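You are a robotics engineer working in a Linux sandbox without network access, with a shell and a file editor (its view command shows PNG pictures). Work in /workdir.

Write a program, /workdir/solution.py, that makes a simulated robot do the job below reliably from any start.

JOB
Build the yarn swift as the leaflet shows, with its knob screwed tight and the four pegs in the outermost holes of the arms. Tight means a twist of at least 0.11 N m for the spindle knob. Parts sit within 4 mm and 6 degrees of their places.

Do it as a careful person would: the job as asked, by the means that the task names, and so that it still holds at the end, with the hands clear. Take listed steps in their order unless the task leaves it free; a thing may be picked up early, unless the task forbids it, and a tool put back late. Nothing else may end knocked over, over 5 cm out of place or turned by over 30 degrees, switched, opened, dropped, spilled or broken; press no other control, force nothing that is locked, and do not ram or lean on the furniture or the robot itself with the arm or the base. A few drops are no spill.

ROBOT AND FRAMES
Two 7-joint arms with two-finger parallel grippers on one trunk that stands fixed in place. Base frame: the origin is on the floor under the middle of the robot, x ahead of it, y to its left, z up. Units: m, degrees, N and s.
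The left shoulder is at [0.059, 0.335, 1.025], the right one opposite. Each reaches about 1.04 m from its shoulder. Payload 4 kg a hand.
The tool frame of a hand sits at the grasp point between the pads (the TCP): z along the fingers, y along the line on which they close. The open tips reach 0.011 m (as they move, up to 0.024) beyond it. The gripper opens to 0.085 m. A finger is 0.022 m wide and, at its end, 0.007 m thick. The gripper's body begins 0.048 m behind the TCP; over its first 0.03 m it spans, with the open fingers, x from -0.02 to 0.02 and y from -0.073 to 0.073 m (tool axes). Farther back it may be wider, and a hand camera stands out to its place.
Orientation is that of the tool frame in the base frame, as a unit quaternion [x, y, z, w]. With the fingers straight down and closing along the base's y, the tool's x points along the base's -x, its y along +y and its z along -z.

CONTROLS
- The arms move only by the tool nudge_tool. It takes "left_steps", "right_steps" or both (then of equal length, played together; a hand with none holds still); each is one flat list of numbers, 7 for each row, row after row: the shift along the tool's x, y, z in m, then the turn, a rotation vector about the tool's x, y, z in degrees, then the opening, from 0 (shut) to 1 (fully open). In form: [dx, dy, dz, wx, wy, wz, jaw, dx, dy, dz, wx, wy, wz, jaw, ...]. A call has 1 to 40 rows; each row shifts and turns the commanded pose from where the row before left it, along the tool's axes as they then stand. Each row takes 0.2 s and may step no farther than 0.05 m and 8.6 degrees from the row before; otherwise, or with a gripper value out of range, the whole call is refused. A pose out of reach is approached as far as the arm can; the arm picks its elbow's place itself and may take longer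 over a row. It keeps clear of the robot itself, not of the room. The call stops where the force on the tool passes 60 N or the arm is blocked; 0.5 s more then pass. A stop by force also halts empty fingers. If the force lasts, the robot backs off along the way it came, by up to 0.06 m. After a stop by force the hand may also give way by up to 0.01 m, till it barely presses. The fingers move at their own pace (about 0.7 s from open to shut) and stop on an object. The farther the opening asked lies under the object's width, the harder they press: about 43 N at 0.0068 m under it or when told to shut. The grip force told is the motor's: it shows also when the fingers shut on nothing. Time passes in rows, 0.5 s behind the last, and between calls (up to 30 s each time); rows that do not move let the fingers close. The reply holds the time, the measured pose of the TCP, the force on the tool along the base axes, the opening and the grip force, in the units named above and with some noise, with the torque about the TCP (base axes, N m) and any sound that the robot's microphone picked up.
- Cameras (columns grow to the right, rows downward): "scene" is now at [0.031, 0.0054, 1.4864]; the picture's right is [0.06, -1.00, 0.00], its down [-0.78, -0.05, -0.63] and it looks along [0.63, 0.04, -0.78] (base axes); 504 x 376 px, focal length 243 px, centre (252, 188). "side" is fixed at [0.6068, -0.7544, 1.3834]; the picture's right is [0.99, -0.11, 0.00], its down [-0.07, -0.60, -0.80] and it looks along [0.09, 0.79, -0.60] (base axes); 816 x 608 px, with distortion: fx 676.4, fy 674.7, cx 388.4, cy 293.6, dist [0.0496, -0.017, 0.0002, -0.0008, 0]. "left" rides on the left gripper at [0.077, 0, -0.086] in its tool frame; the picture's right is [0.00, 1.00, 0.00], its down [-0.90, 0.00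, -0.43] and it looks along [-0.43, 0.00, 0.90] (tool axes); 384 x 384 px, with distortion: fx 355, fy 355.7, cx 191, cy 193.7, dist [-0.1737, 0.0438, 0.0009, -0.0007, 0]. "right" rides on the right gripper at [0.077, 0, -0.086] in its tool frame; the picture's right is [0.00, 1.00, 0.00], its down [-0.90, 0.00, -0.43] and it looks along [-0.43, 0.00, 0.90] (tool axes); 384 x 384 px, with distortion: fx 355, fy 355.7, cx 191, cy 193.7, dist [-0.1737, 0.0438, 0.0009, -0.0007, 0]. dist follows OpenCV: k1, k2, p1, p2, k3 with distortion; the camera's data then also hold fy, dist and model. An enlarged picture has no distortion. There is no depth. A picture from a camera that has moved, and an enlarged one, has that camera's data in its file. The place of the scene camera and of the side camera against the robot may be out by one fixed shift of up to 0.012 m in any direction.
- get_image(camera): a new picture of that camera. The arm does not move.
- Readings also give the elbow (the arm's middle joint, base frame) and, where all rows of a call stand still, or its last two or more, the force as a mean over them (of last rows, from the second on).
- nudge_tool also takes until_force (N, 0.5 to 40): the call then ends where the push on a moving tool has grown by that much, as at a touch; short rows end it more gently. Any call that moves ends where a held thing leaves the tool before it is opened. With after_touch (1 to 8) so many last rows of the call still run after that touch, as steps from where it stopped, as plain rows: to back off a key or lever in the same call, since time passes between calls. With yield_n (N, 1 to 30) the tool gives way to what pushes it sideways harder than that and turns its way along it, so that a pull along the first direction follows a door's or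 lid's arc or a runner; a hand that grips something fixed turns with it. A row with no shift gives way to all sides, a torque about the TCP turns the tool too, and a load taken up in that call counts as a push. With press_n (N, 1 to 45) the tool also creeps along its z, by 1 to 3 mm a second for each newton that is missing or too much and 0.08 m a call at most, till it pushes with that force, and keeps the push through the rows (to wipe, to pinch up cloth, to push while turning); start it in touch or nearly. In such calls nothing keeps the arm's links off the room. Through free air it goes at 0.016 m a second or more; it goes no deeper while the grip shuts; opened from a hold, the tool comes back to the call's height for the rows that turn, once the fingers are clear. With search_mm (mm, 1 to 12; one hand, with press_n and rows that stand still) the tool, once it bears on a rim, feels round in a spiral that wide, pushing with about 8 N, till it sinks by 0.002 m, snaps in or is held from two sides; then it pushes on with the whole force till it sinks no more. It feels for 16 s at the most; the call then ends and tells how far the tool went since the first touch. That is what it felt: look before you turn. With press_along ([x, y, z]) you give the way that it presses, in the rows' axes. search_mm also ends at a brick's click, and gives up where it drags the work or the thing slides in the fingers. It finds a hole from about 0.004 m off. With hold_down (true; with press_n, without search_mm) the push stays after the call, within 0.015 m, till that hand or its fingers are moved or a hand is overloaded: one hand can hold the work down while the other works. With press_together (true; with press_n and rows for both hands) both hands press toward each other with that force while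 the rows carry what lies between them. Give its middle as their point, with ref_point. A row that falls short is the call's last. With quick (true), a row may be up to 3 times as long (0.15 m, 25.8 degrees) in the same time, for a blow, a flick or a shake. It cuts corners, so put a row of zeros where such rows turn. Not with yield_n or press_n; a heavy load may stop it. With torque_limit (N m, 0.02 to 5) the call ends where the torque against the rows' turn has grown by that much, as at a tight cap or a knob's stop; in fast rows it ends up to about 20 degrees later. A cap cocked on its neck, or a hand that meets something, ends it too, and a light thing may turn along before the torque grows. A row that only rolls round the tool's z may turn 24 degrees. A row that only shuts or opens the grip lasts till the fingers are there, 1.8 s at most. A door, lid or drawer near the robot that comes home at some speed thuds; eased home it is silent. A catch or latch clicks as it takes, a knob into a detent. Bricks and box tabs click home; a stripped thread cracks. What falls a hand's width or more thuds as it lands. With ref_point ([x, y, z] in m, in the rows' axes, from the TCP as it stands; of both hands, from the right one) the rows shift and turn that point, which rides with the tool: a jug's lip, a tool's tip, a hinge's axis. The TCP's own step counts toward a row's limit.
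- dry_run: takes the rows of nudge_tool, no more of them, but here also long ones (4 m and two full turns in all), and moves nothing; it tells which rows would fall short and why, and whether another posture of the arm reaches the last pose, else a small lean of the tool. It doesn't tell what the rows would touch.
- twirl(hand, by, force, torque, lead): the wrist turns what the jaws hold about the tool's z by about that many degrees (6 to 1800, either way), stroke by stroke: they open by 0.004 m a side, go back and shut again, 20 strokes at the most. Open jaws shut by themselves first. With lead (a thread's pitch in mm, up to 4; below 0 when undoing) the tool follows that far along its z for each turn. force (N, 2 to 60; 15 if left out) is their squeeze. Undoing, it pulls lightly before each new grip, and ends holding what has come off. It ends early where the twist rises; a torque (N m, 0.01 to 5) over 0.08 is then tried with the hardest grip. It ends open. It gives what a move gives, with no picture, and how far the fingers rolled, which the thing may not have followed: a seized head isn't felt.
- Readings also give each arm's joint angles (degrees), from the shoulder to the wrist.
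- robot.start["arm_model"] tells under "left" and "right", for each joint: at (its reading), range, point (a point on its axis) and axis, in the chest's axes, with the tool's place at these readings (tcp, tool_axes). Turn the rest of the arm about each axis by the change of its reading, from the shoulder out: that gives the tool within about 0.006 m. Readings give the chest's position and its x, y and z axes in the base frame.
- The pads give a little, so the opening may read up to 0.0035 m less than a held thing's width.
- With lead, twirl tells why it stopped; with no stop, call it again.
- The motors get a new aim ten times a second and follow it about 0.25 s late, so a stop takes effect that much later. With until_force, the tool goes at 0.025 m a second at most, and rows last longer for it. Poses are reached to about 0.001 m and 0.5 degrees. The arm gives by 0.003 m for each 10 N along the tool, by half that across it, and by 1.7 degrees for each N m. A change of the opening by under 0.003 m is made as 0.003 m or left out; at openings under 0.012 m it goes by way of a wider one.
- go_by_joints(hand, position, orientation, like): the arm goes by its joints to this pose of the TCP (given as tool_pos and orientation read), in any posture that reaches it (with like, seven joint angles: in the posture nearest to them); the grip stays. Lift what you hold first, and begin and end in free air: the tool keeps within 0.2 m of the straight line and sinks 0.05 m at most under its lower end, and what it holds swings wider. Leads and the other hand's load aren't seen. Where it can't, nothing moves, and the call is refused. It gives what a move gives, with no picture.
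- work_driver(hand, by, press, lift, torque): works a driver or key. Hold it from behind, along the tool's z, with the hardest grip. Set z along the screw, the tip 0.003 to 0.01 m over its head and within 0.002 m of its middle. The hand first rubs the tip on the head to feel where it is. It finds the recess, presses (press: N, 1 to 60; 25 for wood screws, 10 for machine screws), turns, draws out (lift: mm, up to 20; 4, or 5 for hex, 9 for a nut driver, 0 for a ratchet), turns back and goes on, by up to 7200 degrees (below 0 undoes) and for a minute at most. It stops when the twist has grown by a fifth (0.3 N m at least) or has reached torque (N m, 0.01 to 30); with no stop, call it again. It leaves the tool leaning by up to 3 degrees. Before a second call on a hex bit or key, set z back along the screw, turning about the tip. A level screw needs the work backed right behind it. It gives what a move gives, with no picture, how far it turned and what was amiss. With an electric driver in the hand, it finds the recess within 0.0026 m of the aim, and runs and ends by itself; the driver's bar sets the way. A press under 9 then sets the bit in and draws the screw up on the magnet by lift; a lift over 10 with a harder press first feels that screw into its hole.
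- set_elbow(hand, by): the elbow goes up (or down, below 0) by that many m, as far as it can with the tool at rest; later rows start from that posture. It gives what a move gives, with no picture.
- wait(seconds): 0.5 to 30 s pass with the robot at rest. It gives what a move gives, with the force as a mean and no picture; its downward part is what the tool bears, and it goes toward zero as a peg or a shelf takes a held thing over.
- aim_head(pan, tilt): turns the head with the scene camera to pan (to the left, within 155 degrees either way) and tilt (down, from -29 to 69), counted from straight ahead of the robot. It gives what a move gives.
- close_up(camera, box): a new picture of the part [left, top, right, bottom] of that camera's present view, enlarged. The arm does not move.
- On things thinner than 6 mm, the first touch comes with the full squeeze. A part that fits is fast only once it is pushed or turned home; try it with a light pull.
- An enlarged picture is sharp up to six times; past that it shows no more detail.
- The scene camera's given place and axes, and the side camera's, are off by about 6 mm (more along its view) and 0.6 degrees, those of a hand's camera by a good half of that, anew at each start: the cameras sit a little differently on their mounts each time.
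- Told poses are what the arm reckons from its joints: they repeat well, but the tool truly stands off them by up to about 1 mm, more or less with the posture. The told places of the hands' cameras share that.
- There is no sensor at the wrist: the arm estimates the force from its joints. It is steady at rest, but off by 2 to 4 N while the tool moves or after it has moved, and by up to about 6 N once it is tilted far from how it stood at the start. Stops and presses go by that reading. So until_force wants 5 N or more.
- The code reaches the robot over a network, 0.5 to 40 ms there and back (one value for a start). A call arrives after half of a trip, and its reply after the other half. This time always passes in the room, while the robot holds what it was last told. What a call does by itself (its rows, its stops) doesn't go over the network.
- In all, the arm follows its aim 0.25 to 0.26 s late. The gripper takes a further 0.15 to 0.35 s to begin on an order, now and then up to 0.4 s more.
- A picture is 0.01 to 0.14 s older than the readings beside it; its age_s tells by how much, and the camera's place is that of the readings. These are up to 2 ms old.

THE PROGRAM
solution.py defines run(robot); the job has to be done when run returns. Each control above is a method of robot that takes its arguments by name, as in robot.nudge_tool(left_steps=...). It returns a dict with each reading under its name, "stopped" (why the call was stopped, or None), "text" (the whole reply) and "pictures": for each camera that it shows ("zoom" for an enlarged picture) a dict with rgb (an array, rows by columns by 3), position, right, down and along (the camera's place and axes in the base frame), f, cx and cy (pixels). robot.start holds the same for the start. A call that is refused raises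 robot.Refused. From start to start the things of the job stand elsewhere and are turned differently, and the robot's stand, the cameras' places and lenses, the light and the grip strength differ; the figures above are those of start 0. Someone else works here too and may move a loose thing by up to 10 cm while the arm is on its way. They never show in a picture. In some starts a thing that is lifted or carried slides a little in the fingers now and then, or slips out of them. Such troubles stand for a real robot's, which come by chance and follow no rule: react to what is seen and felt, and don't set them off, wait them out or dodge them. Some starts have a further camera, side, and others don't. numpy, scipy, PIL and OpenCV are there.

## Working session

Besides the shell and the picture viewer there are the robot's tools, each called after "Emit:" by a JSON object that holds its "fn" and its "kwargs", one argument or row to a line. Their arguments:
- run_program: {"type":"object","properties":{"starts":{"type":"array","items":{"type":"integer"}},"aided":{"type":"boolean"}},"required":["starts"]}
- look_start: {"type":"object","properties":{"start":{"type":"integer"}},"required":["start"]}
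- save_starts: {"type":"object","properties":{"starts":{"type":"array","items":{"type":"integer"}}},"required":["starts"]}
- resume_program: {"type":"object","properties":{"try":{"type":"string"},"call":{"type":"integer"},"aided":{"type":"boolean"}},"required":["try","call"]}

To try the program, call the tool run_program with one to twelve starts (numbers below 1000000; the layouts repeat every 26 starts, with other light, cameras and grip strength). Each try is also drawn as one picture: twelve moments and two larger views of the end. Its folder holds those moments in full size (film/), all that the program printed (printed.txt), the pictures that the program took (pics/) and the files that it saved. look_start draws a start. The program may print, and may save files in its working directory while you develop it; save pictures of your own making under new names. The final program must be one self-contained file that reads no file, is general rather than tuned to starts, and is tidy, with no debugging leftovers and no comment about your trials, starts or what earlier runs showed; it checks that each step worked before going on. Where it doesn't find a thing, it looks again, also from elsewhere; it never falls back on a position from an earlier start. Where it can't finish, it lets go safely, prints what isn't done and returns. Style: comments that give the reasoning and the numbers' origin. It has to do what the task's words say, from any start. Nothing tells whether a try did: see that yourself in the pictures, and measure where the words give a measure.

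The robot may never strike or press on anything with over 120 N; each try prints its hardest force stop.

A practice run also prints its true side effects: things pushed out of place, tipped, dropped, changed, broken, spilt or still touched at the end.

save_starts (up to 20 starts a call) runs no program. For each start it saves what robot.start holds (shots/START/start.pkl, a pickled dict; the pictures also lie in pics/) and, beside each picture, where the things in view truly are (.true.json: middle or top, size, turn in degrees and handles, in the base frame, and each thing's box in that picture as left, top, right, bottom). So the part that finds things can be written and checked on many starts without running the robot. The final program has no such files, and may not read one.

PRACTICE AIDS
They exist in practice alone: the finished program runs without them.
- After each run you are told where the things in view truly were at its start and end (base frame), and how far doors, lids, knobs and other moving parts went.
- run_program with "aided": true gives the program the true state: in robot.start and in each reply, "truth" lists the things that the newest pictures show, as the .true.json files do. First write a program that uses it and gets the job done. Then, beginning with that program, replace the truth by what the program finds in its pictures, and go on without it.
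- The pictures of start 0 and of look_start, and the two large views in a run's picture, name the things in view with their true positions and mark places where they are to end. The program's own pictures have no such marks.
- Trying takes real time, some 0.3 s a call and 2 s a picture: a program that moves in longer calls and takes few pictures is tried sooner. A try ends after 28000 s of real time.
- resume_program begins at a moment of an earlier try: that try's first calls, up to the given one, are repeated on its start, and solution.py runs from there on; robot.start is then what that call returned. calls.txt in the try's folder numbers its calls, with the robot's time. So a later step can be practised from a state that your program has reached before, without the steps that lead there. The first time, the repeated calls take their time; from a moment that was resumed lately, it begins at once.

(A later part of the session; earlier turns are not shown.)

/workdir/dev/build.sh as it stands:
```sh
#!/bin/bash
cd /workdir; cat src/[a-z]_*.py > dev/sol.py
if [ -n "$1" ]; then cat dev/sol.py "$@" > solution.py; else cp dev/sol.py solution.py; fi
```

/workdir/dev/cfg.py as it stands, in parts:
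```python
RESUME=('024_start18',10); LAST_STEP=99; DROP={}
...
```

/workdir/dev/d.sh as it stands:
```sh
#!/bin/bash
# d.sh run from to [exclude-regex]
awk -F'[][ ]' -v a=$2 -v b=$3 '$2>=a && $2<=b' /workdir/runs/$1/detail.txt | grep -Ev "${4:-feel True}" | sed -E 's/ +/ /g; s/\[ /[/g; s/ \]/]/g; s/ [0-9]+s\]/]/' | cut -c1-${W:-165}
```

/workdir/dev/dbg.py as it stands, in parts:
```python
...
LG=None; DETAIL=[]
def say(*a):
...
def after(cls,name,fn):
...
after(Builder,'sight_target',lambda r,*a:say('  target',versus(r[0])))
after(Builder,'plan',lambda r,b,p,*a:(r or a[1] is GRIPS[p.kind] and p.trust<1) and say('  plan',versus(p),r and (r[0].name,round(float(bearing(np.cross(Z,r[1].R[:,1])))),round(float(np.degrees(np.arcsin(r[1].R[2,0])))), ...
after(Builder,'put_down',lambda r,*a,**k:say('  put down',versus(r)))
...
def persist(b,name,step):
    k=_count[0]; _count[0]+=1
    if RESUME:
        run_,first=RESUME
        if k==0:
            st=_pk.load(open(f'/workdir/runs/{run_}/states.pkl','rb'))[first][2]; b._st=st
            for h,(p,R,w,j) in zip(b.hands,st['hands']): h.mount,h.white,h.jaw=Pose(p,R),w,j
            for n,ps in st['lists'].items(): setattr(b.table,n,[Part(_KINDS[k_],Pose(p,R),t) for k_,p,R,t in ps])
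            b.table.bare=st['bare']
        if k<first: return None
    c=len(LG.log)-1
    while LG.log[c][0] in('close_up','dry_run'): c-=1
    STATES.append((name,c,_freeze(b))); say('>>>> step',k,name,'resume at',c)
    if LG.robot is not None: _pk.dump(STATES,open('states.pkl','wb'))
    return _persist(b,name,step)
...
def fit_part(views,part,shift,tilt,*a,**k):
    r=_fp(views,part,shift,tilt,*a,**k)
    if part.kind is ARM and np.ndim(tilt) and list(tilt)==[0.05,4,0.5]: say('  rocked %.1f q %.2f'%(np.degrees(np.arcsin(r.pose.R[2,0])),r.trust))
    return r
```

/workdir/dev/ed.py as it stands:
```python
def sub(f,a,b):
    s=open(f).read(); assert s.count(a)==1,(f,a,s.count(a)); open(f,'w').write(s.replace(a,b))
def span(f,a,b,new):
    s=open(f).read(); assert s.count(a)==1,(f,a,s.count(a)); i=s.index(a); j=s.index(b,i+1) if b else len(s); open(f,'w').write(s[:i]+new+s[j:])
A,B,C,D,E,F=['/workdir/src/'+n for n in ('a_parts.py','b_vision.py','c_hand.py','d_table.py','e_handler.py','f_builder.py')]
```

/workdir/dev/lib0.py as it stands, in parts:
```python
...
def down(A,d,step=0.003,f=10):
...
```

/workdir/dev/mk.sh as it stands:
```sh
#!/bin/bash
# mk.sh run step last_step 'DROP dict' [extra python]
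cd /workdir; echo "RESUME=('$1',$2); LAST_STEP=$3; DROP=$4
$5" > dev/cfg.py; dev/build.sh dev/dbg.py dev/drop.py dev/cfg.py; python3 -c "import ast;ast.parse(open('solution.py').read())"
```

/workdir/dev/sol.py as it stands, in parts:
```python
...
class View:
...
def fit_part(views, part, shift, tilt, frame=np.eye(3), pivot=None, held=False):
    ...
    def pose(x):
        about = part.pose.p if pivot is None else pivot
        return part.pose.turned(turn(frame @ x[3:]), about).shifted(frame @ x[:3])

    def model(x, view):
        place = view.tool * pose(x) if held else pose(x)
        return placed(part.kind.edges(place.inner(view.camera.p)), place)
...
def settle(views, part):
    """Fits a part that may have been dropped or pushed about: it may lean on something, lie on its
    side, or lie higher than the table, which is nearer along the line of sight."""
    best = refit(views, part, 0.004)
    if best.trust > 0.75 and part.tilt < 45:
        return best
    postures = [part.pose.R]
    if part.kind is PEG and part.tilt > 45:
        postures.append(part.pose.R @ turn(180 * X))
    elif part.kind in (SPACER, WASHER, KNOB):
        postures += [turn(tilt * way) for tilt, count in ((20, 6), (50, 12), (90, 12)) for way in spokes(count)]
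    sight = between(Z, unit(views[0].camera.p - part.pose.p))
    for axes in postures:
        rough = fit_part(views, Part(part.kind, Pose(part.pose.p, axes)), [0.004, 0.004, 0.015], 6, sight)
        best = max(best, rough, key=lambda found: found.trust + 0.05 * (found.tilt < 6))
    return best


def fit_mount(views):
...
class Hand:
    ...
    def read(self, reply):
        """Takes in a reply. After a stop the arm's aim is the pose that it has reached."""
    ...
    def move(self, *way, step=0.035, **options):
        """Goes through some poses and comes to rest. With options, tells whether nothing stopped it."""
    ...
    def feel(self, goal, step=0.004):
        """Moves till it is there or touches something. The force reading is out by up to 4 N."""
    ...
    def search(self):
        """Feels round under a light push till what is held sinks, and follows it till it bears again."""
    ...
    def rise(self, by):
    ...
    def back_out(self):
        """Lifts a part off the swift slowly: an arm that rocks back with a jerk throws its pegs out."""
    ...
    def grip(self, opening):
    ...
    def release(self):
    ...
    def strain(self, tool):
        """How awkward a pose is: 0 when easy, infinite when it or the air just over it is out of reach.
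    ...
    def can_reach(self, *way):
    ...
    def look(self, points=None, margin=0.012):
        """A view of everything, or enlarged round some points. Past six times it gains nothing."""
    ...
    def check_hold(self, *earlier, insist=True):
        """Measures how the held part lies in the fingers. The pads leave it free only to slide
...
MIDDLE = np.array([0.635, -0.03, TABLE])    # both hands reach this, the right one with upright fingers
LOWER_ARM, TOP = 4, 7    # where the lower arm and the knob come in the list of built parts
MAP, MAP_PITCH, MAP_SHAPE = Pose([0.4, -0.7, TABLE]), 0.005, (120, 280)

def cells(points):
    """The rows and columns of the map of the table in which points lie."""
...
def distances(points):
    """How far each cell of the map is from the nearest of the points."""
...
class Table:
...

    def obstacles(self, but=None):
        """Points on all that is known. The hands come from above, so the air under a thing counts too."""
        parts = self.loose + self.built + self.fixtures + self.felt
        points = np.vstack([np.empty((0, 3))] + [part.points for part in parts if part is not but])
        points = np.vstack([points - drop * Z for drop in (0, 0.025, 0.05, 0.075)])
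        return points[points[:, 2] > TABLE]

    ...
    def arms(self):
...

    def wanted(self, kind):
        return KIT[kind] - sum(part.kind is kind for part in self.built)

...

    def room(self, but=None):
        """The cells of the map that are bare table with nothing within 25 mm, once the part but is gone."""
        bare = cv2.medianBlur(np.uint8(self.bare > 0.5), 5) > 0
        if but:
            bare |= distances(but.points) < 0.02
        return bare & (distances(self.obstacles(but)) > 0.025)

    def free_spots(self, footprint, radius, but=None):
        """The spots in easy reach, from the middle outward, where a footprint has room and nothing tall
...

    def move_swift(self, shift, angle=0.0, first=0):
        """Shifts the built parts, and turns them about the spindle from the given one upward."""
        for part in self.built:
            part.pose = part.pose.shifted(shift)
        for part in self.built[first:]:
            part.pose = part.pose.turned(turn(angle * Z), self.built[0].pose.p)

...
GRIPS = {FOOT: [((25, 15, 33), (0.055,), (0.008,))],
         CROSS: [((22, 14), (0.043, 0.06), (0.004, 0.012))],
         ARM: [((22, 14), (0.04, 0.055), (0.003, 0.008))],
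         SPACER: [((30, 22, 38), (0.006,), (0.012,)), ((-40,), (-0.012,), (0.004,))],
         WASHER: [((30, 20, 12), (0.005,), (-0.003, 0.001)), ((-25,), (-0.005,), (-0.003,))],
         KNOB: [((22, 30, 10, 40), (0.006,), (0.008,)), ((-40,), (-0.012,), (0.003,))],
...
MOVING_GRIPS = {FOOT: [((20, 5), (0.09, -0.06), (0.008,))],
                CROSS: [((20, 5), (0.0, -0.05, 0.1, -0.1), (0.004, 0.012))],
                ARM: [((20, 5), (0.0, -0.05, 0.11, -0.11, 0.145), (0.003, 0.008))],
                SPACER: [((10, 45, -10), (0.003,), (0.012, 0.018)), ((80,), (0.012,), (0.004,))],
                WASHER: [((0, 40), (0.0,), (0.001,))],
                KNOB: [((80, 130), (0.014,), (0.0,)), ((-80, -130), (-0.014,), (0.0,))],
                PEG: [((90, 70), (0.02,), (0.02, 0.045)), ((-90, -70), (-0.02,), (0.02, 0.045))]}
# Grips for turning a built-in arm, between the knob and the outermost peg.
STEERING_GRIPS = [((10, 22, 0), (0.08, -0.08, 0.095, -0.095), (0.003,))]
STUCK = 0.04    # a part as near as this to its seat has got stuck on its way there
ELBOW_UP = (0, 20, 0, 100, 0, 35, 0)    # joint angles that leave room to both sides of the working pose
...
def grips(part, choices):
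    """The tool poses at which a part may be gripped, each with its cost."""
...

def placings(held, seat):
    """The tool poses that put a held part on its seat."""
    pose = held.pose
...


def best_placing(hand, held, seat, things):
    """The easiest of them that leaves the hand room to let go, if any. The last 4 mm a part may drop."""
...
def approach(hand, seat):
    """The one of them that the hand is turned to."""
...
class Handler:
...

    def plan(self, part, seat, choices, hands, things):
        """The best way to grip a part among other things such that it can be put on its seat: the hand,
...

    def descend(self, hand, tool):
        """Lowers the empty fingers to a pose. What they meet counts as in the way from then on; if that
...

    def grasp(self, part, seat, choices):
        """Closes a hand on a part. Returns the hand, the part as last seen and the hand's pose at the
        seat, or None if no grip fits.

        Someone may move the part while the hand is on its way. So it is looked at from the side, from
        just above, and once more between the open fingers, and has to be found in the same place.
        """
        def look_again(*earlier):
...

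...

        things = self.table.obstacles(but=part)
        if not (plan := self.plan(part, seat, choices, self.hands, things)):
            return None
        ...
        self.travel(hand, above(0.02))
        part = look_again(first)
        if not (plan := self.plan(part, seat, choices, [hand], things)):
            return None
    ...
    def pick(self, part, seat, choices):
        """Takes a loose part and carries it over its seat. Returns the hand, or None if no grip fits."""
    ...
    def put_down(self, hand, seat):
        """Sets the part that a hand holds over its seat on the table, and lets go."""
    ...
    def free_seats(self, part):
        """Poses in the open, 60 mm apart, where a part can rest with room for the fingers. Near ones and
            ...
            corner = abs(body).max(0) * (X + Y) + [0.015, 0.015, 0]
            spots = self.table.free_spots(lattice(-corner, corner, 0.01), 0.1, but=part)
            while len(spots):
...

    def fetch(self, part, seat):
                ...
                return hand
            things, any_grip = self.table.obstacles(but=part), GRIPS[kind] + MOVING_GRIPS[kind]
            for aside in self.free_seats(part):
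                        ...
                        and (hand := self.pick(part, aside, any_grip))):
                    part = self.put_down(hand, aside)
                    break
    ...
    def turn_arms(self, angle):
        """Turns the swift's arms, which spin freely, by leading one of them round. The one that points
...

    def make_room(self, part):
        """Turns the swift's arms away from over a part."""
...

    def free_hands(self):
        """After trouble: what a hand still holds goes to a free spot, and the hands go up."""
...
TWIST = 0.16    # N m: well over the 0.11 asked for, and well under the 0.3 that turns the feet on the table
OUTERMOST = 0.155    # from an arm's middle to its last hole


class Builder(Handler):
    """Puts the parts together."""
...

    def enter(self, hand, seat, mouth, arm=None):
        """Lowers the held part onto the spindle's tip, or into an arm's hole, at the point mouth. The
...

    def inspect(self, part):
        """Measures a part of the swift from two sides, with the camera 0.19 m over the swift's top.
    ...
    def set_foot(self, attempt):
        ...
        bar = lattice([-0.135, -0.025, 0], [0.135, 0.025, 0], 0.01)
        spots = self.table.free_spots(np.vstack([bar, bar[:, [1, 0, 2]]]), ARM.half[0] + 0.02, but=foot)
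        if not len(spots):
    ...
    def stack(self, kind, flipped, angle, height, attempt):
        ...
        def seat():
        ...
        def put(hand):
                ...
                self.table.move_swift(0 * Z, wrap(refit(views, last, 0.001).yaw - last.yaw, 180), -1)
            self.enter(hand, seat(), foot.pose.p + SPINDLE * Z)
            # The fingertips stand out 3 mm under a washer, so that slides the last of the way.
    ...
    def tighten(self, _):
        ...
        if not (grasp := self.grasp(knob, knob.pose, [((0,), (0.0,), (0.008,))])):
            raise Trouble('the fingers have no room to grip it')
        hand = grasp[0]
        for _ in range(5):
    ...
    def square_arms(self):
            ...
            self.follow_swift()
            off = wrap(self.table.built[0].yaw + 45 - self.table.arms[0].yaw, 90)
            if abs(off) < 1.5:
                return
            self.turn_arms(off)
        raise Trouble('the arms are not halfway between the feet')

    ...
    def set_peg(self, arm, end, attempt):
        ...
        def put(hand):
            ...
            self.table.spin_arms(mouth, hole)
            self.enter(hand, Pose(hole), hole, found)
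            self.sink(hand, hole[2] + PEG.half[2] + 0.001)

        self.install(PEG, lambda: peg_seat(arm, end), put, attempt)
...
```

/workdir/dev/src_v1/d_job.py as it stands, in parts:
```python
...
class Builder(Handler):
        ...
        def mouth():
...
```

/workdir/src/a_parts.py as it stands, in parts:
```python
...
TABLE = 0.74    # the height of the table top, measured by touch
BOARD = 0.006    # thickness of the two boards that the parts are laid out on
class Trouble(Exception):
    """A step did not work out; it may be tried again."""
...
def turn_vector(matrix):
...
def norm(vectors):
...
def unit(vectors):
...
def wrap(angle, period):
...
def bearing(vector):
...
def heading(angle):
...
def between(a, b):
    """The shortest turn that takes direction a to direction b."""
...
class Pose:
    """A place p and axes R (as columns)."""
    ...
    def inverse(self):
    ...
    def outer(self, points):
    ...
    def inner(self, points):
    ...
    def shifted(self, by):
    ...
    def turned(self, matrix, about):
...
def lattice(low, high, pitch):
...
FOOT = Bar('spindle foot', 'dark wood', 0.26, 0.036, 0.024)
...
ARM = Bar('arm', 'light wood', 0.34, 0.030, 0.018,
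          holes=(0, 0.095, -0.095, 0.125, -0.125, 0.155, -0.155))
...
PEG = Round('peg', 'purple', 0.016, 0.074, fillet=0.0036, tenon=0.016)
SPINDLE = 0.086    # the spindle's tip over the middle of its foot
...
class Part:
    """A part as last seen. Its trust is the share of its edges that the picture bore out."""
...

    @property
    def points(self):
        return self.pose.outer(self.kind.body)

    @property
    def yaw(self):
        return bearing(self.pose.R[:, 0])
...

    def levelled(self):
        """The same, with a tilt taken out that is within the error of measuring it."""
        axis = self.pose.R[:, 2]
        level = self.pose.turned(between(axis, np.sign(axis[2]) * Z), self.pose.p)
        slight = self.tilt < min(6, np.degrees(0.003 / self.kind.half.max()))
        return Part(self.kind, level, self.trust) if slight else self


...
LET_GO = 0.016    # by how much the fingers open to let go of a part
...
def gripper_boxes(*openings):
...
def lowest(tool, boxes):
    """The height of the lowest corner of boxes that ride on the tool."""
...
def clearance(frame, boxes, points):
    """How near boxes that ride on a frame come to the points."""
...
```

```bash
cd /workdir; grep -nE "DROP|hold|target|rocked|plan|confirm|##" runs/025_start18/detail.txt | sed -E 's/ +/ /g; s/\[ /[/g' | cut -c1-190 | head -50
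```

```text
5:[13 888s] plan peg [614.3 -254.7 800. ] tilt 0.0 q 1.00 | err [-0.7 0.3 0. ] tilt 0 ('right', 0, 22, 0.036, '->', 0, 22)
6:[22 898s] plan peg [614.5 -254.8 800.5] tilt 0.0 q 0.90 | err [-0.5 0.2 0.5] tilt 0 ('right', 0, 22, 0.036, '->', 0, 22)
8:[29 908s] hold peg [615.2 -254.9 840.6] tilt 0.2 q 0.97 | err [-0.8 0.1 0.6] tilt 0 in hand [-5.66 -0.06 32.52]
10:[30 911s] ## DROPPED at [0.58 -0.14 0.93]
11:[31 912s] ## peg: it slipped out of the fingers
15:[51 938s] == confirm peg False
17:[61 947s] plan peg [671.2 -254.8 800. ] tilt 0.0 q 1.00 | err [-0.8 0.2 -0. ] tilt 0 ('right', 0, 22, 0.036, '->', 0, 22)
18:[70 957s] plan peg [671.6 -254.7 800.8] tilt 0.0 q 0.92 | err [-0.4 0.3 0.8] tilt 0 ('right', 0, 22, 0.036, '->', 0, 22)
20:[77 967s] hold peg [672. -255.3 840.8] tilt 0.3 q 0.97 | err [-0. -0.3 0.8] tilt 0 in hand [-7.03 -0.08 32.37]
21:[83 977s] hold peg [490.4 60.6 890.5] tilt 0.5 q 0.95 | err [-0.6 -0.4 1.5] tilt 0 in hand [-6.28 -0.05 31.34]
22:[86 980s] hold peg [490.3 105.2 890.7] tilt 0.5 q 0.95 | err [0.3 0.2 1.7] tilt 0 in hand [-6.23 -0.05 31.26]
23:[86 980s] target arm [633.2 -29.3 808.9] tilt 0.2 q 0.65 yaw 133.8 | err [-0.8 -0.3 -0.1] tilt 0 yaw -46.0
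25:[90 985s] hold peg [526.4 83.1 860.4] tilt 0.1 q 0.97 | err [-0.6 0.1 1.4] tilt 0 in hand [-6.21 -0.03 31.24]
26:[91 985s] rocked -0.3 q 0.68
28:[93 986s] hold peg [526.4 83.3 857.3] tilt 0.1 q 0.97 | err [0.4 0.3 2.3] tilt 0 in hand [-6.14 -0.03 31.14]
30:[105 1003s] == confirm peg True
33:[114 1014s] plan peg [728.1 -254.6 801.6] tilt 0.0 q 1.00 | err [-0.9 0.4 1.6] tilt 0 ('right', 0, 34, 0.036, '->', 15, 34)
34:[123 1023s] plan peg [728.2 -254.9 799.8] tilt 0.0 q 0.90 | err [-0.8 0.1 -0.2] tilt 0 ('right', 0, 34, 0.036, '->', 15, 34)
36:[130 1033s] hold peg [728.2 -254.7 840.2] tilt 0.2 q 0.96 | err [-0.8 0.3 0.2] tilt 0 in hand [-12.33 -0.31 30.26]
37:[136 1043s] hold peg [717.5 47.5 890. ] tilt 0.2 q 0.99 | err [-0.5 0.5 0. ] tilt 1 in hand [-12.28 -0.2 30.16]
38:[139 1045s] hold peg [705.4 90.6 890.8] tilt 0.3 q 0.99 | err [-0.6 0.6 0.8] tilt 1 in hand [-12.29 -0.18 30.23]
39:[139 1045s] target arm [633.3 -29.3 806.1] tilt 0.9 q 0.78 yaw -136.7 | err [-0.7 -0.3 -2.9] tilt 0 yaw -46.0
41:[143 1050s] hold peg [746.3 76.6 858.9] tilt 0.2 q 0.94 | err [-0.7 0.6 0.9] tilt 0 in hand [-12.21 -0.18 30.04]
42:[144 1050s] rocked -0.9 q 0.70
44:[146 1052s] hold peg [746.4 76.6 854.7] tilt 0.2 q 0.94 | err [-0.6 0.6 0.7] tilt 0 in hand [-12.22 -0.18 30.06]
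46:[158 1069s] == confirm peg True
49:[166 1080s] plan peg [784.7 -254.6 800.2] tilt 0.0 q 1.00 | err [-1.3 0.4 0.2] tilt 0 ('right', 0, 22, 0.036, '->', 0, 22)
50:[175 1089s] plan peg [785.6 -254.8 800.3] tilt 0.0 q 0.90 | err [-0.4 0.2 0.3] tilt 0 ('right', 0, 22, 0.036, '->', 0, 22)
52:[182 1099s] hold peg [785.8 -255.5 840.2] tilt 0.2 q 0.98 | err [-0.2 -0.5 0.2] tilt 0 in hand [-7.07 -0.11 32.92]
54:[183 1103s] ## DROPPED at [0.64 -0.19 0.93]
55:[184 1104s] ## peg: it slipped out of the fingers
59:[203 1125s] == confirm peg False
61:[209 1128s] ## fetch peg [566.9 -151.3 753.3] tilt 87.1 q 0.78 | err [-7.1 4.7 -2.7] tilt 90 yaw 152
62:[209 1128s] plan peg [566.9 -151.3 753.3] tilt 87.1 q 0.78 | err [-7.1 4.7 -2.7] tilt 90 None
63:[210 1128s] plan peg [566.9 -151.3 753.3] tilt 87.1 q 0.78 | err [-7.1 4.7 -2.7] tilt 90 ('right', -28, -3, 0.029, '->', 0, 0)
64:[211 1128s] plan peg [575. -395. 747.9] tilt 90.0 q 1.00 | err [1. -239. -8.1] tilt 90 ('right', 0, 50, 0.036, '->', -45, -40)
65:[212 1128s] plan peg [566.9 -151.3 753.3] tilt 87.1 q 0.78 | err [-7.1 4.7 -2.7] tilt 90 ('right', -28, -3, 0.029, '->', 0, 0)
66:[219 1137s] plan peg [566.9 -151.3 753.3] tilt 87.1 q 0.78 | err [-7.1 4.7 -2.7] tilt 90 ('right', -28, -3, 0.029, '->', 0, 0)
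67:[220 1137s] plan peg [635. -395. 747.9] tilt 90.0 q 1.00 | err [61. -239. -8.1] tilt 90 ('right', 0, 50, 0.036, '->', -45, -40)
68:[221 1137s] plan peg [566.9 -151.3 753.3] tilt 87.1 q 0.78 | err [-7.1 4.7 -2.7] tilt 90 ('right', -28, -3, 0.029, '->', 0, 0)
69:[226 1142s] plan peg [566.9 -151.3 753.3] tilt 87.1 q 0.78 | err [-7.1 4.7 -2.7] tilt 90 ('right', -28, -3, 0.029, '->', 0, 0)
70:[227 1142s] plan peg [695. -395. 747.9] tilt 90.0 q 1.00 | err [121. -239. -8.1] tilt 90 ('right', 0, 50, 0.036, '->', -45, -40)
71:[228 1142s] plan peg [566.9 -151.3 753.3] tilt 87.1 q 0.78 | err [-7.1 4.7 -2.7] tilt 90 ('right', -28, -3, 0.029, '->', 0, 0)
72:[233 1146s] plan peg [566.9 -151.3 753.3] tilt 87.1 q 0.78 | err [-7.1 4.7 -2.7] tilt 90 ('right', -28, -3, 0.029, '->', 0, 0)
73:[234 1146s] plan peg [600. -450. 747.9] tilt 90.0 q 1.00 | err [26. -294. -8.1] tilt 90 ('right', 0, 50, 0.036, '->', -45, -40)
74:[235 1146s] plan peg [566.9 -151.3 753.3] tilt 87.1 q 0.78 | err [-7.1 4.7 -2.7] tilt 90 ('right', -28, -3, 0.029, '->', 0, 0)
75:[240 1151s] plan peg [566.9 -151.3 753.3] tilt 87.1 q 0.78 | err [-7.1 4.7 -2.7] tilt 90 ('right', -28, -3, 0.029, '->', 90, 0)
76:[241 1151s] plan peg [545. -335. 747.9] tilt 90.0 q 1.00 | err [-29. -179. -8.1] tilt 90 ('right', 90, 50, 0.036, '->', -45, -40)
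77:[242 1151s] plan peg [566.9 -151.3 753.3] tilt 87.1 q 0.78 | err [-7.1 4.7 -2.7] tilt 90 ('right', -28, -3, 0.029, '->', 90, 0)
78:[247 1155s] plan peg [566.9 -151.3 753.3] tilt 87.1 q 0.78 | err [-7.1 4.7 -2.7] tilt 90 ('right', -28, -3, 0.029, '->', 0, 0)
```

```bash
cd /workdir; PYTHONPATH=dev python3 - <<'E'
from ed import *
span(A,"    def levelled(self):","\n\n# -----",'''    def levelled(self):
        """The same, standing or lying level if it is within the error of measuring from that."""
        axis = self.pose.R[:, 2]
        level = between(axis, unit(axis * (Z if self.tilt < 45 else X + Y)))
        slight = norm(turn_vector(level)) < min(6, np.degrees(0.003 / self.kind.half.max()))
        return Part(self.kind, self.pose.turned(level, self.pose.p), self.trust) if slight else self
''')
sub(E,"""                PEG: [((90, 70), (0.02,), (0.02, 0.045)), ((-90, -70), (-0.02,), (0.02, 0.045))]}""",
"""                PEG: [((90, 70, 110, 125), (0.02,), (0.02, 0.045)),
                      ((-90, -70, -110, -125), (-0.02,), (0.02, 0.045))]}""")
sub(E,"""        part = look_again(first)
        if not""","""        found = look_again(first)
        if part in self.table.loose:
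            part.pose = found.pose
        part = found
        if not""")
sub(E,"""                return part
        raise Trouble('it is nowhere to be seen')""","""                return part
        if self.table.arms:    # it may have rolled under one
            self.turn_arms(45)
        raise Trouble('it is nowhere to be seen')""")
sub(F,"""OUTERMOST = 0.155    # from an arm's middle to its last hole
""","""OUTERMOST = 0.155    # from an arm's middle to its last hole
# Where to aim, round the measured place, till a part goes in. Its chamfers guide it from 1.2 mm off.
AIMS = sorted(lattice([-0.003, -0.003, 0], [0.003, 0.003, 0], 0.0015), key=norm)[:13]
""")
span(F,"    def enter(self","    def inspect(",'''    def line_up(self, hand, seat, mouth):
        """Holds the part level, its nose 4 mm over the point mouth. Returns the hand's pose with the nose
        at that point. Under a notch, the hole starts halfway up."""
        held = hand.held
        nose = 0 * Z if seat.R[2, 2] < 0 else -(held.kind.half[2] + held.kind.tenon) * Z
        if isinstance(held.kind, Bar):
            axes = approach(hand, seat).R
        else:
            axes = between((hand.pose * held.pose).R[:, 2], Z) @ hand.pose.R
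        over = (0.004 + held.kind.half[2] * (seat.R[2, 2] < 0)) * Z
        hand.move(Pose(mouth + over - axes @ held.pose.outer(nose), axes))
        aim = Pose(mouth - hand.pose.R @ held.pose.outer(nose), hand.aim.R)    # as the hand has truly turned
        hand.move(aim.shifted(over))
        return aim

    def thread(self, hand, seat, tip):
        """Lowers the held part over the spindle's tip by 7 mm."""
        for offset in AIMS:
            aim = self.line_up(hand, seat, tip + offset)
            level = (aim * hand.held.pose).p[2]
            hand.feel(aim.shifted(-0.007 * Z), step=0.002)
            hand.check_hold(insist=False)
            if (hand.pose * hand.held.pose).p[2] < level - 0.003:
                return
            hand.back_out()
        raise Trouble('it does not go over the spindle')

    def sink(self, hand, height):
        """Lowers the held part till its middle is at the given height, and lets go. Half laps have only
        0.3 mm of play, less than the arm's steps: they catch at the corners and again halfway down."""
        def left():
            return (hand.pose * hand.held.pose).p[2] - height

        hand.feel(Pose([*hand.aim.p[:2], hand.pose.p[2] - left()], hand.aim.R), step=0.003)
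        for _ in range(5):
            hand.check_hold(insist=False)    # on its seat, a part hardly stands out from its like
            if left() < 0.0025:
                hand.release()
                hand.rise(0.05)
                return
            hand.search()
        hand.back_out()
        raise Trouble('it does not go down to its seat')

    def plug(self, hand, arm, mouth):
        """Lowers the held peg 9 mm into an arm's hole and lets go; with 0.5 mm of play it slides home.

        Under a peg that misses, the arm rocks by up to 4 degrees with no force to speak of, and throws out
        its other pegs if it then snaps back. So the camera watches the arm while the peg goes down in stages.
        """
        def watch(earlier):
            view = hand.look([mouth, 0.6 * mouth + 0.4 * arm.pose.p], 0.025)
            return fit_part([view], earlier, [0.0007, 0.0007, 0.0003], [0.05, 2, 0.7], earlier.pose.R)

        def goes_to(depth):
            return (hand.feel(aim.shifted(-depth * Z), step=0.002)
                    and watch(rest).pose.outer(hole)[2] > rest.pose.outer(hole)[2] - 0.0025)

        hole = arm.pose.inner(mouth)
        for offset in AIMS:
            aim = self.line_up(hand, Pose(mouth), mouth + offset)
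            rest = watch(arm)
            if all(map(goes_to, (0.003, 0.006, 0.009))):
                hand.release()
                hand.rise(0.05)
                return
            hand.back_out()
            hand.check_hold(insist=False)
        raise Trouble('it does not go into its hole')

''')
sub(F,"self.enter(hand, seat(), foot.pose.p + SPINDLE * Z)","self.thread(hand, seat(), foot.pose.p + SPINDLE * Z)")
sub(F,"""            self.enter(hand, Pose(hole), hole, found)
            self.sink(hand, hole[2] + PEG.half[2] + 0.001)
""","""            self.plug(hand, found, hole)
""")
s=open('dev/dbg.py').read()
s=s.replace("list(tilt)==[0.05,4,0.5]: say('  rocked %.1f q %.2f'%(np.degrees(np.arcsin(r.pose.R[2,0])),r.trust))","list(tilt)==[0.05,2,0.7]: say('  rocked %.1f mm q %.2f'%(155*(r.pose.R[2,0]-part.pose.R[2,0]),r.trust))")
s+='''
def _lined(r,b,h,seat,mouth):
    k=h.held.kind
    if k is PEG:
        h.look(mouth); ts=[t for t in LG.truth if t['name']=='yarn peg']; ar=[t for t in LG.truth if t['name']=='swift arm']
        if ts and ar:
            t=min(ts,key=lambda t:norm(t['centre']-(h.pose*h.held.pose).p))
            holes=[np.array(a['centre'])+.155*heading(a['yaw']+q) for a in ar for q in(0,90,180,270)]
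            ho=min(holes,key=lambda q:norm(q-mouth)); say('  lined: true peg - hole',(t['centre']-ho-.054*Z)*1000,'tilt',t['tilt'],'| mouth err',(mouth-ho-.009*Z)*1000)
after(Builder,'line_up',_lined)
'''
open('dev/dbg.py','w').write(s)
E
dev/mk.sh 024_start18 10 99 "{'peg':[.4,0,.3,0,.8,0,0,0]}"
```

```text
(no output)
```

Emit:
{"fn": "resume_program", "kwargs": {
  "try": "024_start18",
  "call": 550,
  "aided": true
}}

```text
start 18: the program ran to its end; ended at 1856 s after 507 calls; force stops 0; side effects: none; picture: runs/027_start18/film.png
truly, at the start (base frame, m): spindle foot middle [0.712, 0.071, 0.789], turned -179.0 degrees; cross foot middle [0.713, 0.227, 0.758], turned -178.0 degrees; spindle spacer middle [0.566, -0.342, 0.759], turned -78.0 degrees; nylon washer middle [0.735, -0.335, 0.757], turned -90.0 degrees; nylon washer middle [0.795, -0.335, 0.757], turned -90.0 degrees; swift arm middle [0.705, 0.3, 0.755], turned 0.0 degrees; swift arm middle [0.705, 0.366, 0.755], turned 0.0 degrees; yarn peg middle [0.615, -0.255, 0.792], turned -90.0 degrees; yarn peg middle [0.672, -0.255, 0.792], turned -90.0 degrees; yarn peg middle [0.729, -0.255, 0.792], turned -90.0 degrees; yarn peg middle [0.786, -0.255, 0.792], turned -90.0 degrees; spindle knob middle [0.684, -0.343, 0.757], turned 73.0 degrees; arm board middle [0.705, 0.3, 0.743], turned -90.0 degrees
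truly, at the end (base frame, m): spindle foot middle [0.634, -0.029, 0.789], turned -91.0 degrees; cross foot middle [0.634, -0.029, 0.752], turned 179.0 degrees; spindle spacer middle [0.634, -0.03, 0.779], turned -77.0 degrees; nylon washer middle [0.634, -0.029, 0.821], turned -73.0 degrees; swift arm middle [0.634, -0.028, 0.809], turned -10.0 degrees; swift arm middle [0.634, -0.028, 0.809], turned 78.0 degrees; yarn peg middle [0.583, -0.055, 0.76], turned -70.0 degrees; yarn peg middle [0.677, -0.1, 0.748], turned -2.0 degrees; yarn peg middle [0.482, 0.0, 0.848], turned -79.0 degrees; yarn peg middle [0.665, 0.124, 0.846], turned -60.0 degrees; spindle knob middle [0.634, -0.029, 0.836], turned 76.0 degrees; arm board middle [0.705, 0.3, 0.743], turned -90.0 degrees; peg board middle [0.7, -0.295, 0.751], turned -90.0 degrees
[30] sound thud
[30] DROPPED at [ 0.58 -0.14  0.93]
[31] peg: it slipped out of the fingers
[61]   fetch peg [592.5 -47.2 726.3] tilt 81.9 q 0.59 | err [  7.5   7.8 -41.7] tilt 69 yaw 47
[82] peg: the fingers had no room to grip it
[173] sound thud
[173] DROPPED at [ 0.67 -0.18  0.93]
[174] peg: it slipped out of the fingers
[209]   fetch peg [676.6 -92.4 752.8] tilt 90.0 q 0.85 | err [-0.4  7.6 -3.2] tilt 90 yaw 88
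[230] peg: the fingers had no room to grip it
[317]   fetch peg [676.6 -92.5 747.5] tilt 90.0 q 0.88 | err [-0.4  7.5 -8.5] tilt 90 yaw 88
[317] peg: the fingers had no room to grip it
[334]   fetch peg [676.5 -92.3 746.8] tilt 90.0 q 0.94 | err [-0.5  7.7 -9.2] tilt 90 yaw 88
[334] peg: the fingers had no room to grip it
[351]   fetch peg [676.5 -92.2 749.6] tilt 90.0 q 0.85 | err [-0.5  7.8 -6.4] tilt 90 yaw 88
[351] peg: the fingers had no room to grip it
[368]   fetch peg [676.4 -92.4 747.2] tilt 90.0 q 0.93 | err [-0.6  7.6 -8.8] tilt 90 yaw 88
[368] peg: the fingers had no room to grip it
[385]   fetch peg [676.6 -92.3 747.4] tilt 90.0 q 0.94 | err [-0.4  7.7 -8.6] tilt 90 yaw 88
[385] peg: the fingers had no room to grip it
[402]   fetch peg [676.4 -92.2 749.8] tilt 90.0 q 0.84 | err [-0.6  7.8 -6.2] tilt 90 yaw 88
[402] peg: the fingers had no room to grip it
[419]   fetch peg [676.6 -92.3 749.6] tilt 90.0 q 0.85 | err [-0.4  7.7 -6.4] tilt 90 yaw 88
[419] peg: the fingers had no room to grip it
[436]   fetch peg [676.6 -92.2 749.1] tilt 90.0 q 0.88 | err [-0.4  7.8 -6.9] tilt 90 yaw 88
[436] peg: the fingers had no room to grip it
[453]   fetch peg [676.  -92.1 749.4] tilt 90.0 q 0.86 | err [-1.   7.9 -6.6] tilt 90 yaw 88
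[453] peg: the fingers had no room to grip it
[470]   fetch peg [676.5 -92.1 749.6] tilt 90.0 q 0.85 | err [-0.5  7.9 -6.4] tilt 90 yaw 88
[470] peg: the fingers had no room to grip it
[487]   fetch peg [676.6 -92.2 749.3] tilt 90.0 q 0.84 | err [-0.4  7.8 -6.7] tilt 90 yaw 88
[487] peg: the fingers had no room to grip it
[504]   fetch peg [676.5 -92.3 749.4] tilt 90.0 q 0.82 | err [-0.5  7.7 -6.6] tilt 90 yaw 88
[504] peg: the fingers had no room to grip it
[504] Gave up at: peg. Not built in: 2 x peg.
calls 508 clock 1855.6 cpu 457
```

View /workdir/runs/027_start18/film.png

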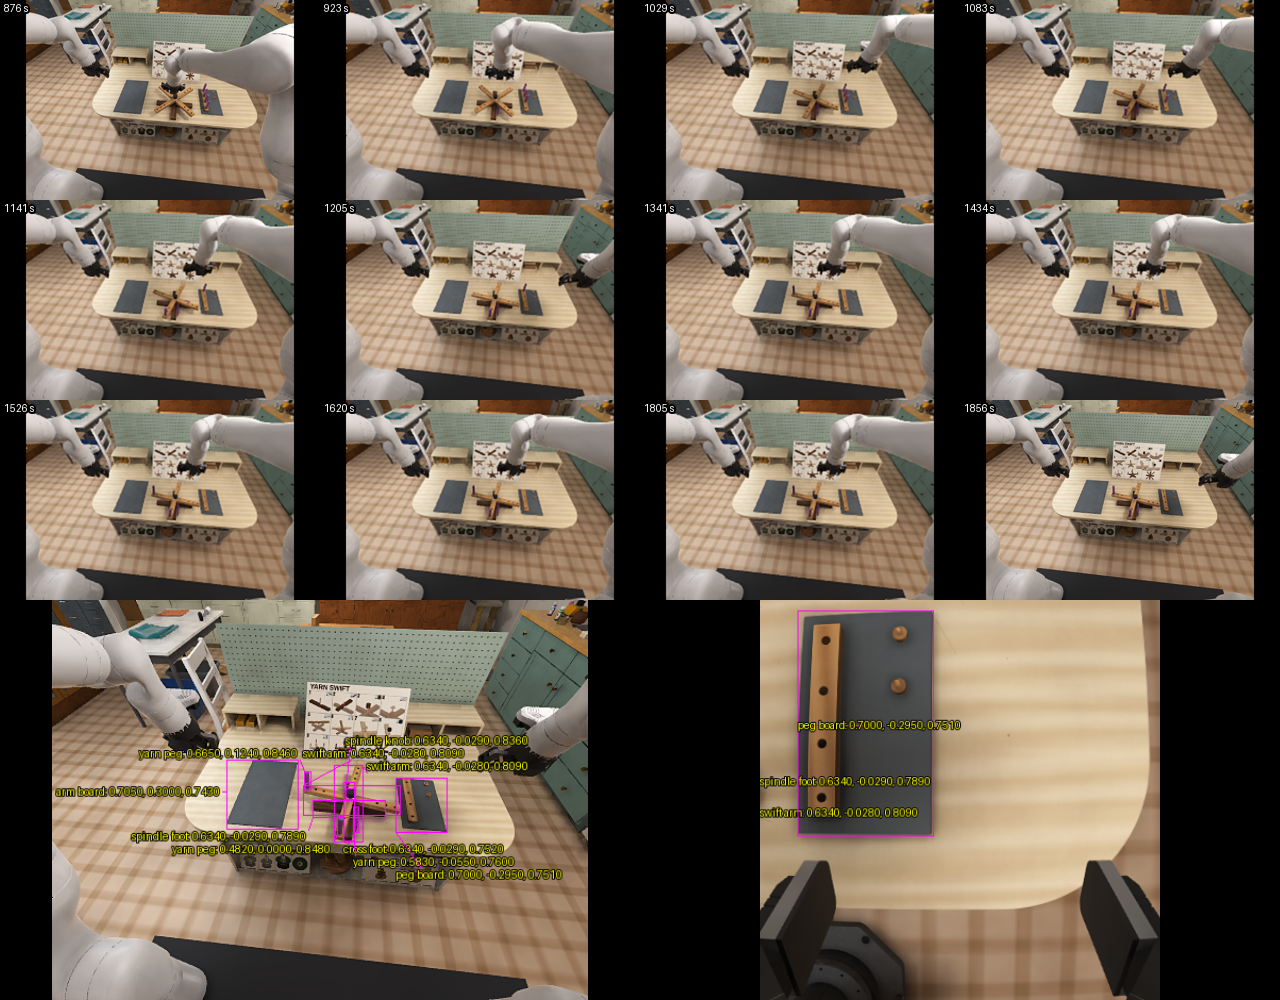

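```bash
cd /workdir; dev/d.sh 027_start18 0 320 "feel True|plan|stock|inspect|swift" | head -70
```

```text
[0] >>>> step 10 last look resume at 0
[5] >>>> step 11 peg resume at 4
[29] hold peg [614.5 -254.7 840.4] tilt 0.4 q 0.97 | err [-0.5 0.3 0.4] tilt 0 in hand [-5.91 0.06 32.79]
[30] SOUND thud
[30] ## DROPPED at [0.58 -0.14 0.93]
[31] ## peg: it slipped out of the fingers
[51] == confirm peg False
[61] ## fetch peg [592.5 -47.2 726.3] tilt 81.9 q 0.59 | err [7.5 7.8 -41.7] tilt 69 yaw 47
[82] turned arms 24.7
[82] ## peg: the fingers had no room to grip it
[101] == confirm peg False
[124] hold peg [729.2 -255.2 839.7] tilt 0.3 q 0.97 | err [-0.8 -0.2 0.7] tilt 0 in hand [-7.2 0.04 33.73]
[130] hold peg [453.8 3.6 889.7] tilt 0.2 q 0.97 | err [-0.2 0.6 0.7] tilt 0 in hand [-7.14 0.02 33.69]
[133] hold peg [454.2 47.7 891.2] tilt 0.2 q 0.96 | err [0.2 -0.3 1.2] tilt 0 in hand [-6.7 0.01 33.09]
[133] target arm [633.1 -28.7 807.1] tilt 1.1 q 0.72 yaw 158.9 | err [-0.9 0.3 -1.9] tilt 0 yaw -21.0
[136] lined: true peg - hole [0.7 0.45 4.] tilt 0 | mouth err [-0.54 0.64 0.91]
[137] rocked -0.8 mm q 0.96
[139] rocked -0.2 mm q 0.97
[141] rocked -0.4 mm q 0.94
[143] rocked -0.2 mm q 0.94
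[150] == confirm peg True
[150] >>>> step 12 peg resume at 148
[172] hold peg [671.1 -255. 840.2] tilt 0.3 q 0.93 | err [-0.9 -0. 0.2] tilt 0 in hand [-10.42 -0.03 32.78]
[173] SOUND thud
[173] ## DROPPED at [0.67 -0.18 0.93]
[174] ## peg: it slipped out of the fingers
[196] == confirm peg False
[209] ## fetch peg [676.6 -92.4 752.8] tilt 90.0 q 0.85 | err [-0.4 7.6 -3.2] tilt 90 yaw 88
[230] turned arms 10.6
[230] ## peg: the fingers had no room to grip it
[252] == confirm peg False
[278] hold peg [785.4 -254.9 840.1] tilt 0.2 q 0.98 | err [-0.6 0.1 0.1] tilt 0 in hand [-6.45 -0.01 32.82]
[284] hold peg [642.4 87.5 890.6] tilt 0.1 q 0.97 | err [-0.6 -0.5 0.6] tilt 0 in hand [-6.1 -0.02 32.35]
[287] hold peg [620.7 124.8 890.3] tilt 0.1 q 0.97 | err [-0.3 -0.2 0.3] tilt 0 in hand [-6.22 -0.02 32.49]
[287] target arm [633.4 -28.7 810.4] tilt 0.6 q 0.92 yaw -101.6 | err [-0.6 -0.7 1.4] tilt 0 yaw -10.0
[290] lined: true peg - hole [-1.23 -0.61 3.] tilt 0 | mouth err [-1.62 -0.42 -0.16]
[291] rocked -1.5 mm q 0.84
[293] rocked 0.7 mm q 0.82
[295] rocked 0.4 mm q 0.81
[297] rocked 0.2 mm q 0.94
[309] == confirm peg True
[309] >>>> step 13 peg resume at 307
[317] ## fetch peg [676.6 -92.5 747.5] tilt 90.0 q 0.88 | err [-0.4 7.5 -8.5] tilt 90 yaw 88
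[317] ## peg: the fingers had no room to grip it
```

```bash
cd /workdir; cp -r src dev/src_v3; PYTHONPATH=dev python3 - <<'E'
from ed import *
# table
sub(D,"""    def obstacles(self, but=None):""","""    def obstacles(self, but=()):""")
sub(D,"for part in parts if part is not but])","for part in parts if part not in but])")
sub(D,"""    def wanted(self""","""    @property
    def feet(self):
        return self.built[:2]

    def wanted(self""")
span(D,"    def room(self","    def move_swift",'''    def free_spots(self, footprint, radius, but):
        """The spots in easy reach, from the middle outward, where a footprint lies on bare table and 25 mm
        from everything, and nothing tall stands within the radius, once the parts but are gone."""
        things = self.obstacles(but)
        bare = cv2.medianBlur(np.uint8(self.bare > 0.5), 5) > 0
        room = (bare | (distances(np.vstack([part.points for part in but])) < 0.02)) & (distances(things) > 0.025)
        spots = MIDDLE + lattice([-0.09, -0.46, 0], [0.12, 0.52, 0], MAP_PITCH)
        spots = spots[distances(things[things[:, 2] > TABLE + 0.05])[cells(spots)] > radius]
        for offset in footprint:
            spots = spots[room[cells(spots + offset)]]
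        return spots[np.argsort(norm(spots - MIDDLE))]

    def better_site(self, parts):
        """The shift that takes the swift's feet up to 60 mm clear of some parts, and otherwise keeps it in
        the middle. A foot may stand out over the table's near edge."""
        def merit(shift):
            gaps = [away[cells(part.points - share * shift)].clip(0, 0.06).mean()
                    for part in parts for share in (0.3, 1)]
            return sum(gaps) - 0.2 * norm(hub + shift - MIDDLE)

        hub = self.built[0].pose.p * (X + Y) + TABLE * Z
        soles = np.vstack([foot.pose.outer(lattice(-foot.kind.half * (X + Y), foot.kind.half * (X + Y), 0.02))
                           for foot in self.feet]) - hub
        away = distances(np.vstack([foot.points for foot in self.feet]))
        shifts = self.free_spots(soles[soles[:, 0] > -0.06], SWEEP, self.built) - hub
        return max([0 * Z, *shifts[norm(shifts) < 0.11]], key=merit)

''')
sub(D,"MAP, MAP_PITCH","SWEEP = ARM.half[0] + 0.02    # the radius that the turning arms need\nMAP, MAP_PITCH")
# handler
sub(E,"""STUCK = 0.04""","""# Grips for sliding the swift by the end of a foot, between two arms.
SLIDING_GRIPS = [((25, 35, 12), (0.115,), (0.006,))]
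STUCK = 0.04""")
span(E,"    def plan(self","    def descend(",'''    def plan(self, part, seat, takings, things):
        """The best of the takings after which the part can be put on its seat: the hand, its poses for taking
        and for placing the part, and its opening."""
        near, options = things[norm(things - seat.p) < 0.3], []
        for cost, hand, tool, opening in takings:
            if place := best_placing(hand, Part(part.kind, tool.inverse() * part.pose), seat, near):
                options.append((cost + hand.strain(place), hand, tool, place, opening))
        for _, hand, tool, place, opening in sorted(options, key=lambda option: option[0])[:30]:
            if hand.can_reach(tool.shifted(0.08 * Z), tool, tool.shifted(0.08 * Z),
                              place.shifted(0.04 * Z), place):
                return hand, tool, place, opening
        return None

''')
sub(E,"def placings(held, seat):",'''def takings(part, choices, hands, things):
    """Those of them that a hand can reach and has room for, as (cost, hand, tool pose, opening). The wider
    the fingers can open and the more room they leave, the better."""
    width, near = part.kind.width, things[norm(things - part.pose.p) < 0.3]
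    floor = min(part.points[:, 2].min(), TABLE + BOARD)
    found = []
    for (cost, tool), hand in itertools.product(grips(part, choices), hands):
        if hand.strain(tool) < np.inf and lowest(tool, gripper_boxes(width)) > floor + 0.0005:
            rooms = {spare: clearance(tool, gripper_boxes(width, width + spare), near) for spare in (0.02, 0.013, 0.007)}
            costs = [(3 * max(1 - room / 0.008, 0) + 0.6 * narrow, spare)
                     for narrow, (spare, room) in enumerate(rooms.items()) if room > 0.001]
            if costs:
                found.append((cost + hand.strain(tool) + min(costs)[0], hand, tool, width + min(costs)[1]))
    return found


def placings(held, seat):''')
sub(E,"def grasp(self, part, seat, choices):","def grasp(self, part, seat, choices, ghosts=()):")
sub(E,"""        seat, or None if no grip fits.

""","""        seat, or None if no grip fits among the things on the table and the further points ghosts.

""")
sub(E,"""        things = self.table.obstacles(but=part)
        if not (plan := self.plan(part, seat, choices, self.hands, things)):""","""        things = np.vstack([self.table.obstacles(but=[part]), *ghosts])
        if not (plan := self.plan(part, seat, takings(part, choices, self.hands, things), things)):""")
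sub(E,"self.plan(part, seat, choices, [hand], things)","self.plan(part, seat, takings(part, choices, [hand], things), things)")
sub(E,"0.1, but=part)","0.1, but=[part])")
span(E,"            things, any_grip =","                    part = self.put_down(hand, aside)",'''            things, any_grip = self.table.obstacles(but=[part]), GRIPS[kind] + MOVING_GRIPS[kind]
            here = takings(part, any_grip, self.hands, things)
            for aside in self.free_seats(part) if here else ():
                moved = Part(kind, aside)
                if (self.plan(part, aside, here, things)
                        and self.plan(moved, seat, takings(moved, GRIPS[kind], self.hands, things), things)
                        and (hand := self.pick(part, aside, any_grip))):
''')
span(E,"    def make_room(self","    def free_hands",'''    def slide_swift(self, shift):
        """Slides the swift over the table by the end of a foot. For that the arms have to stand between the feet."""
        table = self.table
        if table.arms and abs(table.skew) > 10:
            self.turn_arms(-table.skew)
        passing = [table.obstacles(but=table.built) - share * shift for share in (0.5, 1)]
        for foot in table.feet:
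            if grasp := self.grasp(foot, foot.pose, SLIDING_GRIPS, passing):
                hand = grasp[0]
                table.move_swift(shift)
                hand.move(hand.aim.shifted(shift), step=0.004)
                hand.grip(FOOT.width + LET_GO)
                hand.rise(0.05)
                return
        raise Trouble('the fingers have no room to slide the swift')

    def make_room(self, part):
        """Slides the swift's feet away from a part, or else turns its arms away from over it."""
        table = self.table
        if not table.built:
            return
        shift, way = table.better_site([part]), part.pose.p - table.built[0].pose.p
        if norm(shift) > 0.02:
            self.slide_swift(shift)
        elif table.arms and norm(way[:2]) < SWEEP + 0.06:
            gap = 180 / len(table.arms)
            self.turn_arms(wrap(bearing(way) + gap / 2 - table.arms[0].yaw, gap))

''')
sub(D,"""    def wanted(self""",'''    @property
    def skew(self):
        """How far the arms are turned from where the leaflet shows them, halfway between the feet."""
        return wrap(self.arms[0].yaw - self.built[0].yaw - 45, 90)

    def wanted(self''')
sub(F,"""            off = wrap(self.table.built[0].yaw + 45 - self.table.arms[0].yaw, 90)
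            if abs(off) < 1.5:
                return
            self.turn_arms(off)
""","""            if abs(self.table.skew) < 1.5:
                return
            self.turn_arms(-self.table.skew)
""")
sub(F,"ARM.half[0] + 0.02, but=foot)","SWEEP, but=[foot])")
sub(F,"""            raise Trouble('the fingers have no room to grip it')
        hand = grasp[0]""","""            self.slide_swift(self.table.better_site([]))
            raise Trouble('it was out of reach')
        hand = grasp[0]""")
sub(B,"""        best = max(best, rough, key=lambda found: found.trust + 0.05 * (found.tilt < 6))
    return best
""","""        best = max(best, rough, key=lambda found: found.trust + 0.05 * (found.tilt < 6))
    sunk = max(TABLE - best.points[:, 2].min(), 0)    # depth is what one picture tells worst
    return Part(part.kind, best.pose.shifted(sight[:, 2] * sunk / sight[2, 2]), best.trust)
""")
s=open('dev/dbg.py').read()
s=s.replace("(r or a[1] is GRIPS[p.kind] and p.trust<1) and","(r or p.trust<1 and not a[1]) and")
s=s.replace("run_,first=RESUME\n","run_,first=RESUME[:2]\n").replace("'rb'))[first][2]; b._st=st","'rb'))[RESUME[-1]][2]; b._st=st")
s+="after(Builder,'slide_swift',lambda r,b,a:say('  slid swift',a*1000))\n"
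open('dev/dbg.py','w').write(s)
s=open('dev/mk.sh').read().replace("RESUME=('$1',$2)","RESUME=('$1',$2)"); open('dev/mk.sh','w').write(s)
E
grep -n ">>>>" runs/027_start18/detail.txt; head -3 runs/027_start18/calls.txt | cut -c1-150; wc -l runs/027_start18/calls.txt; cat dev/u3.py | head -30
```

```text
1:[0 0s] >>>> step 10 last look resume at 0
3:[5 884s] >>>> step 11 peg resume at 4
46:[150 1076s] >>>> step 12 peg resume at 148
89:[309 1298s] >>>> step 13 peg resume at 307
1 8.5 s go_by_joints
2 15.7 s go_by_joints
3 17.4 s nudge_tool
1057 runs/027_start18/calls.txt
from u1 import *
import time
# offline: first survey + plans for the whole sequence on logged overview pictures
class Fake:
    Refused=ValueError
    def __init__(s,st): s.start=st
    def dry_run(s,**k): return {'text':'every row is in reach'}
ims=[]
for d in sys.argv[1:]:
    log=load(d); b=Builder(Fake(log[0][2])); T=b.table
    for c,(n,kw,r) in enumerate(log[:37]):
        if n=='close_up' and kw['box']==[0,0,384,384]:
            v=view_at(log,c); t=time.process_time(); T.take_stock(v,lambda p:v,None); print(c,'%.1fs'%(time.process_time()-t),end=' ')
    T.note_rack(); print([(p.kind.name,(p.pose.p*1000).round().tolist(),round(p.tilt)) for p in T.loose])
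    ims.append(np.uint8(T.bare.clip(0,1)*255).T[::-1,::-1])
    foot=Pose([.635,-.03,.752],turn(90*Z))
    def show(part,seat):
        t=time.process_time(); r=b.plan(part,seat,GRIPS[part.kind],b.hands,T.obstacles(part))
        f=lambda R:(round(float(bearing(np.cross(Z,R[:,1])))),round(float(np.degrees(np.arcsin(R[2,0])))))
        print(part.kind.name,r and (r[0].name,f(r[1].R),f(r[2].R),r[3]),'%.1fs'%(time.process_time()-t),end=' | ')
        T.loose.remove(part); T.built.append(Part(part.kind,seat))
    first=lambda k:min([p for p in T.loose if p.kind is k],key=lambda p:p.pose.p[0])
    show(first(FOOT),foot)
    for k,f,a,h in STACK:
        p=first(k); p.pose=Pose(p.pose.p,turn(p.yaw*Z)@turn(180*f*X)) if k is ARM else p.pose
        show(p,Pose(foot.p+h*Z,turn((90+a)*Z)@turn(180*f*X)))
    for hole in b.holes(): show(first(PEG),peg_seat(*hole))
    print()
cv2.imwrite('/workdir/pics/m.png',cv2.resize(np.vstack(ims),None,fx=2,fy=2,interpolation=0))Traceback (most recent call last):
  File "<stdin>", line 38, in <module>
  File "/workdir/dev/ed.py", line 2, in sub
    s=open(f).read(); assert s.count(a)==1,(f,a,s.count(a)); open(f,'w').write(s.replace(a,b))
                             ^^^^^^^^^^^^^
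AssertionError: ('/workdir/src/d_table.py', 'MAP, MAP_PITCH', 2)
```

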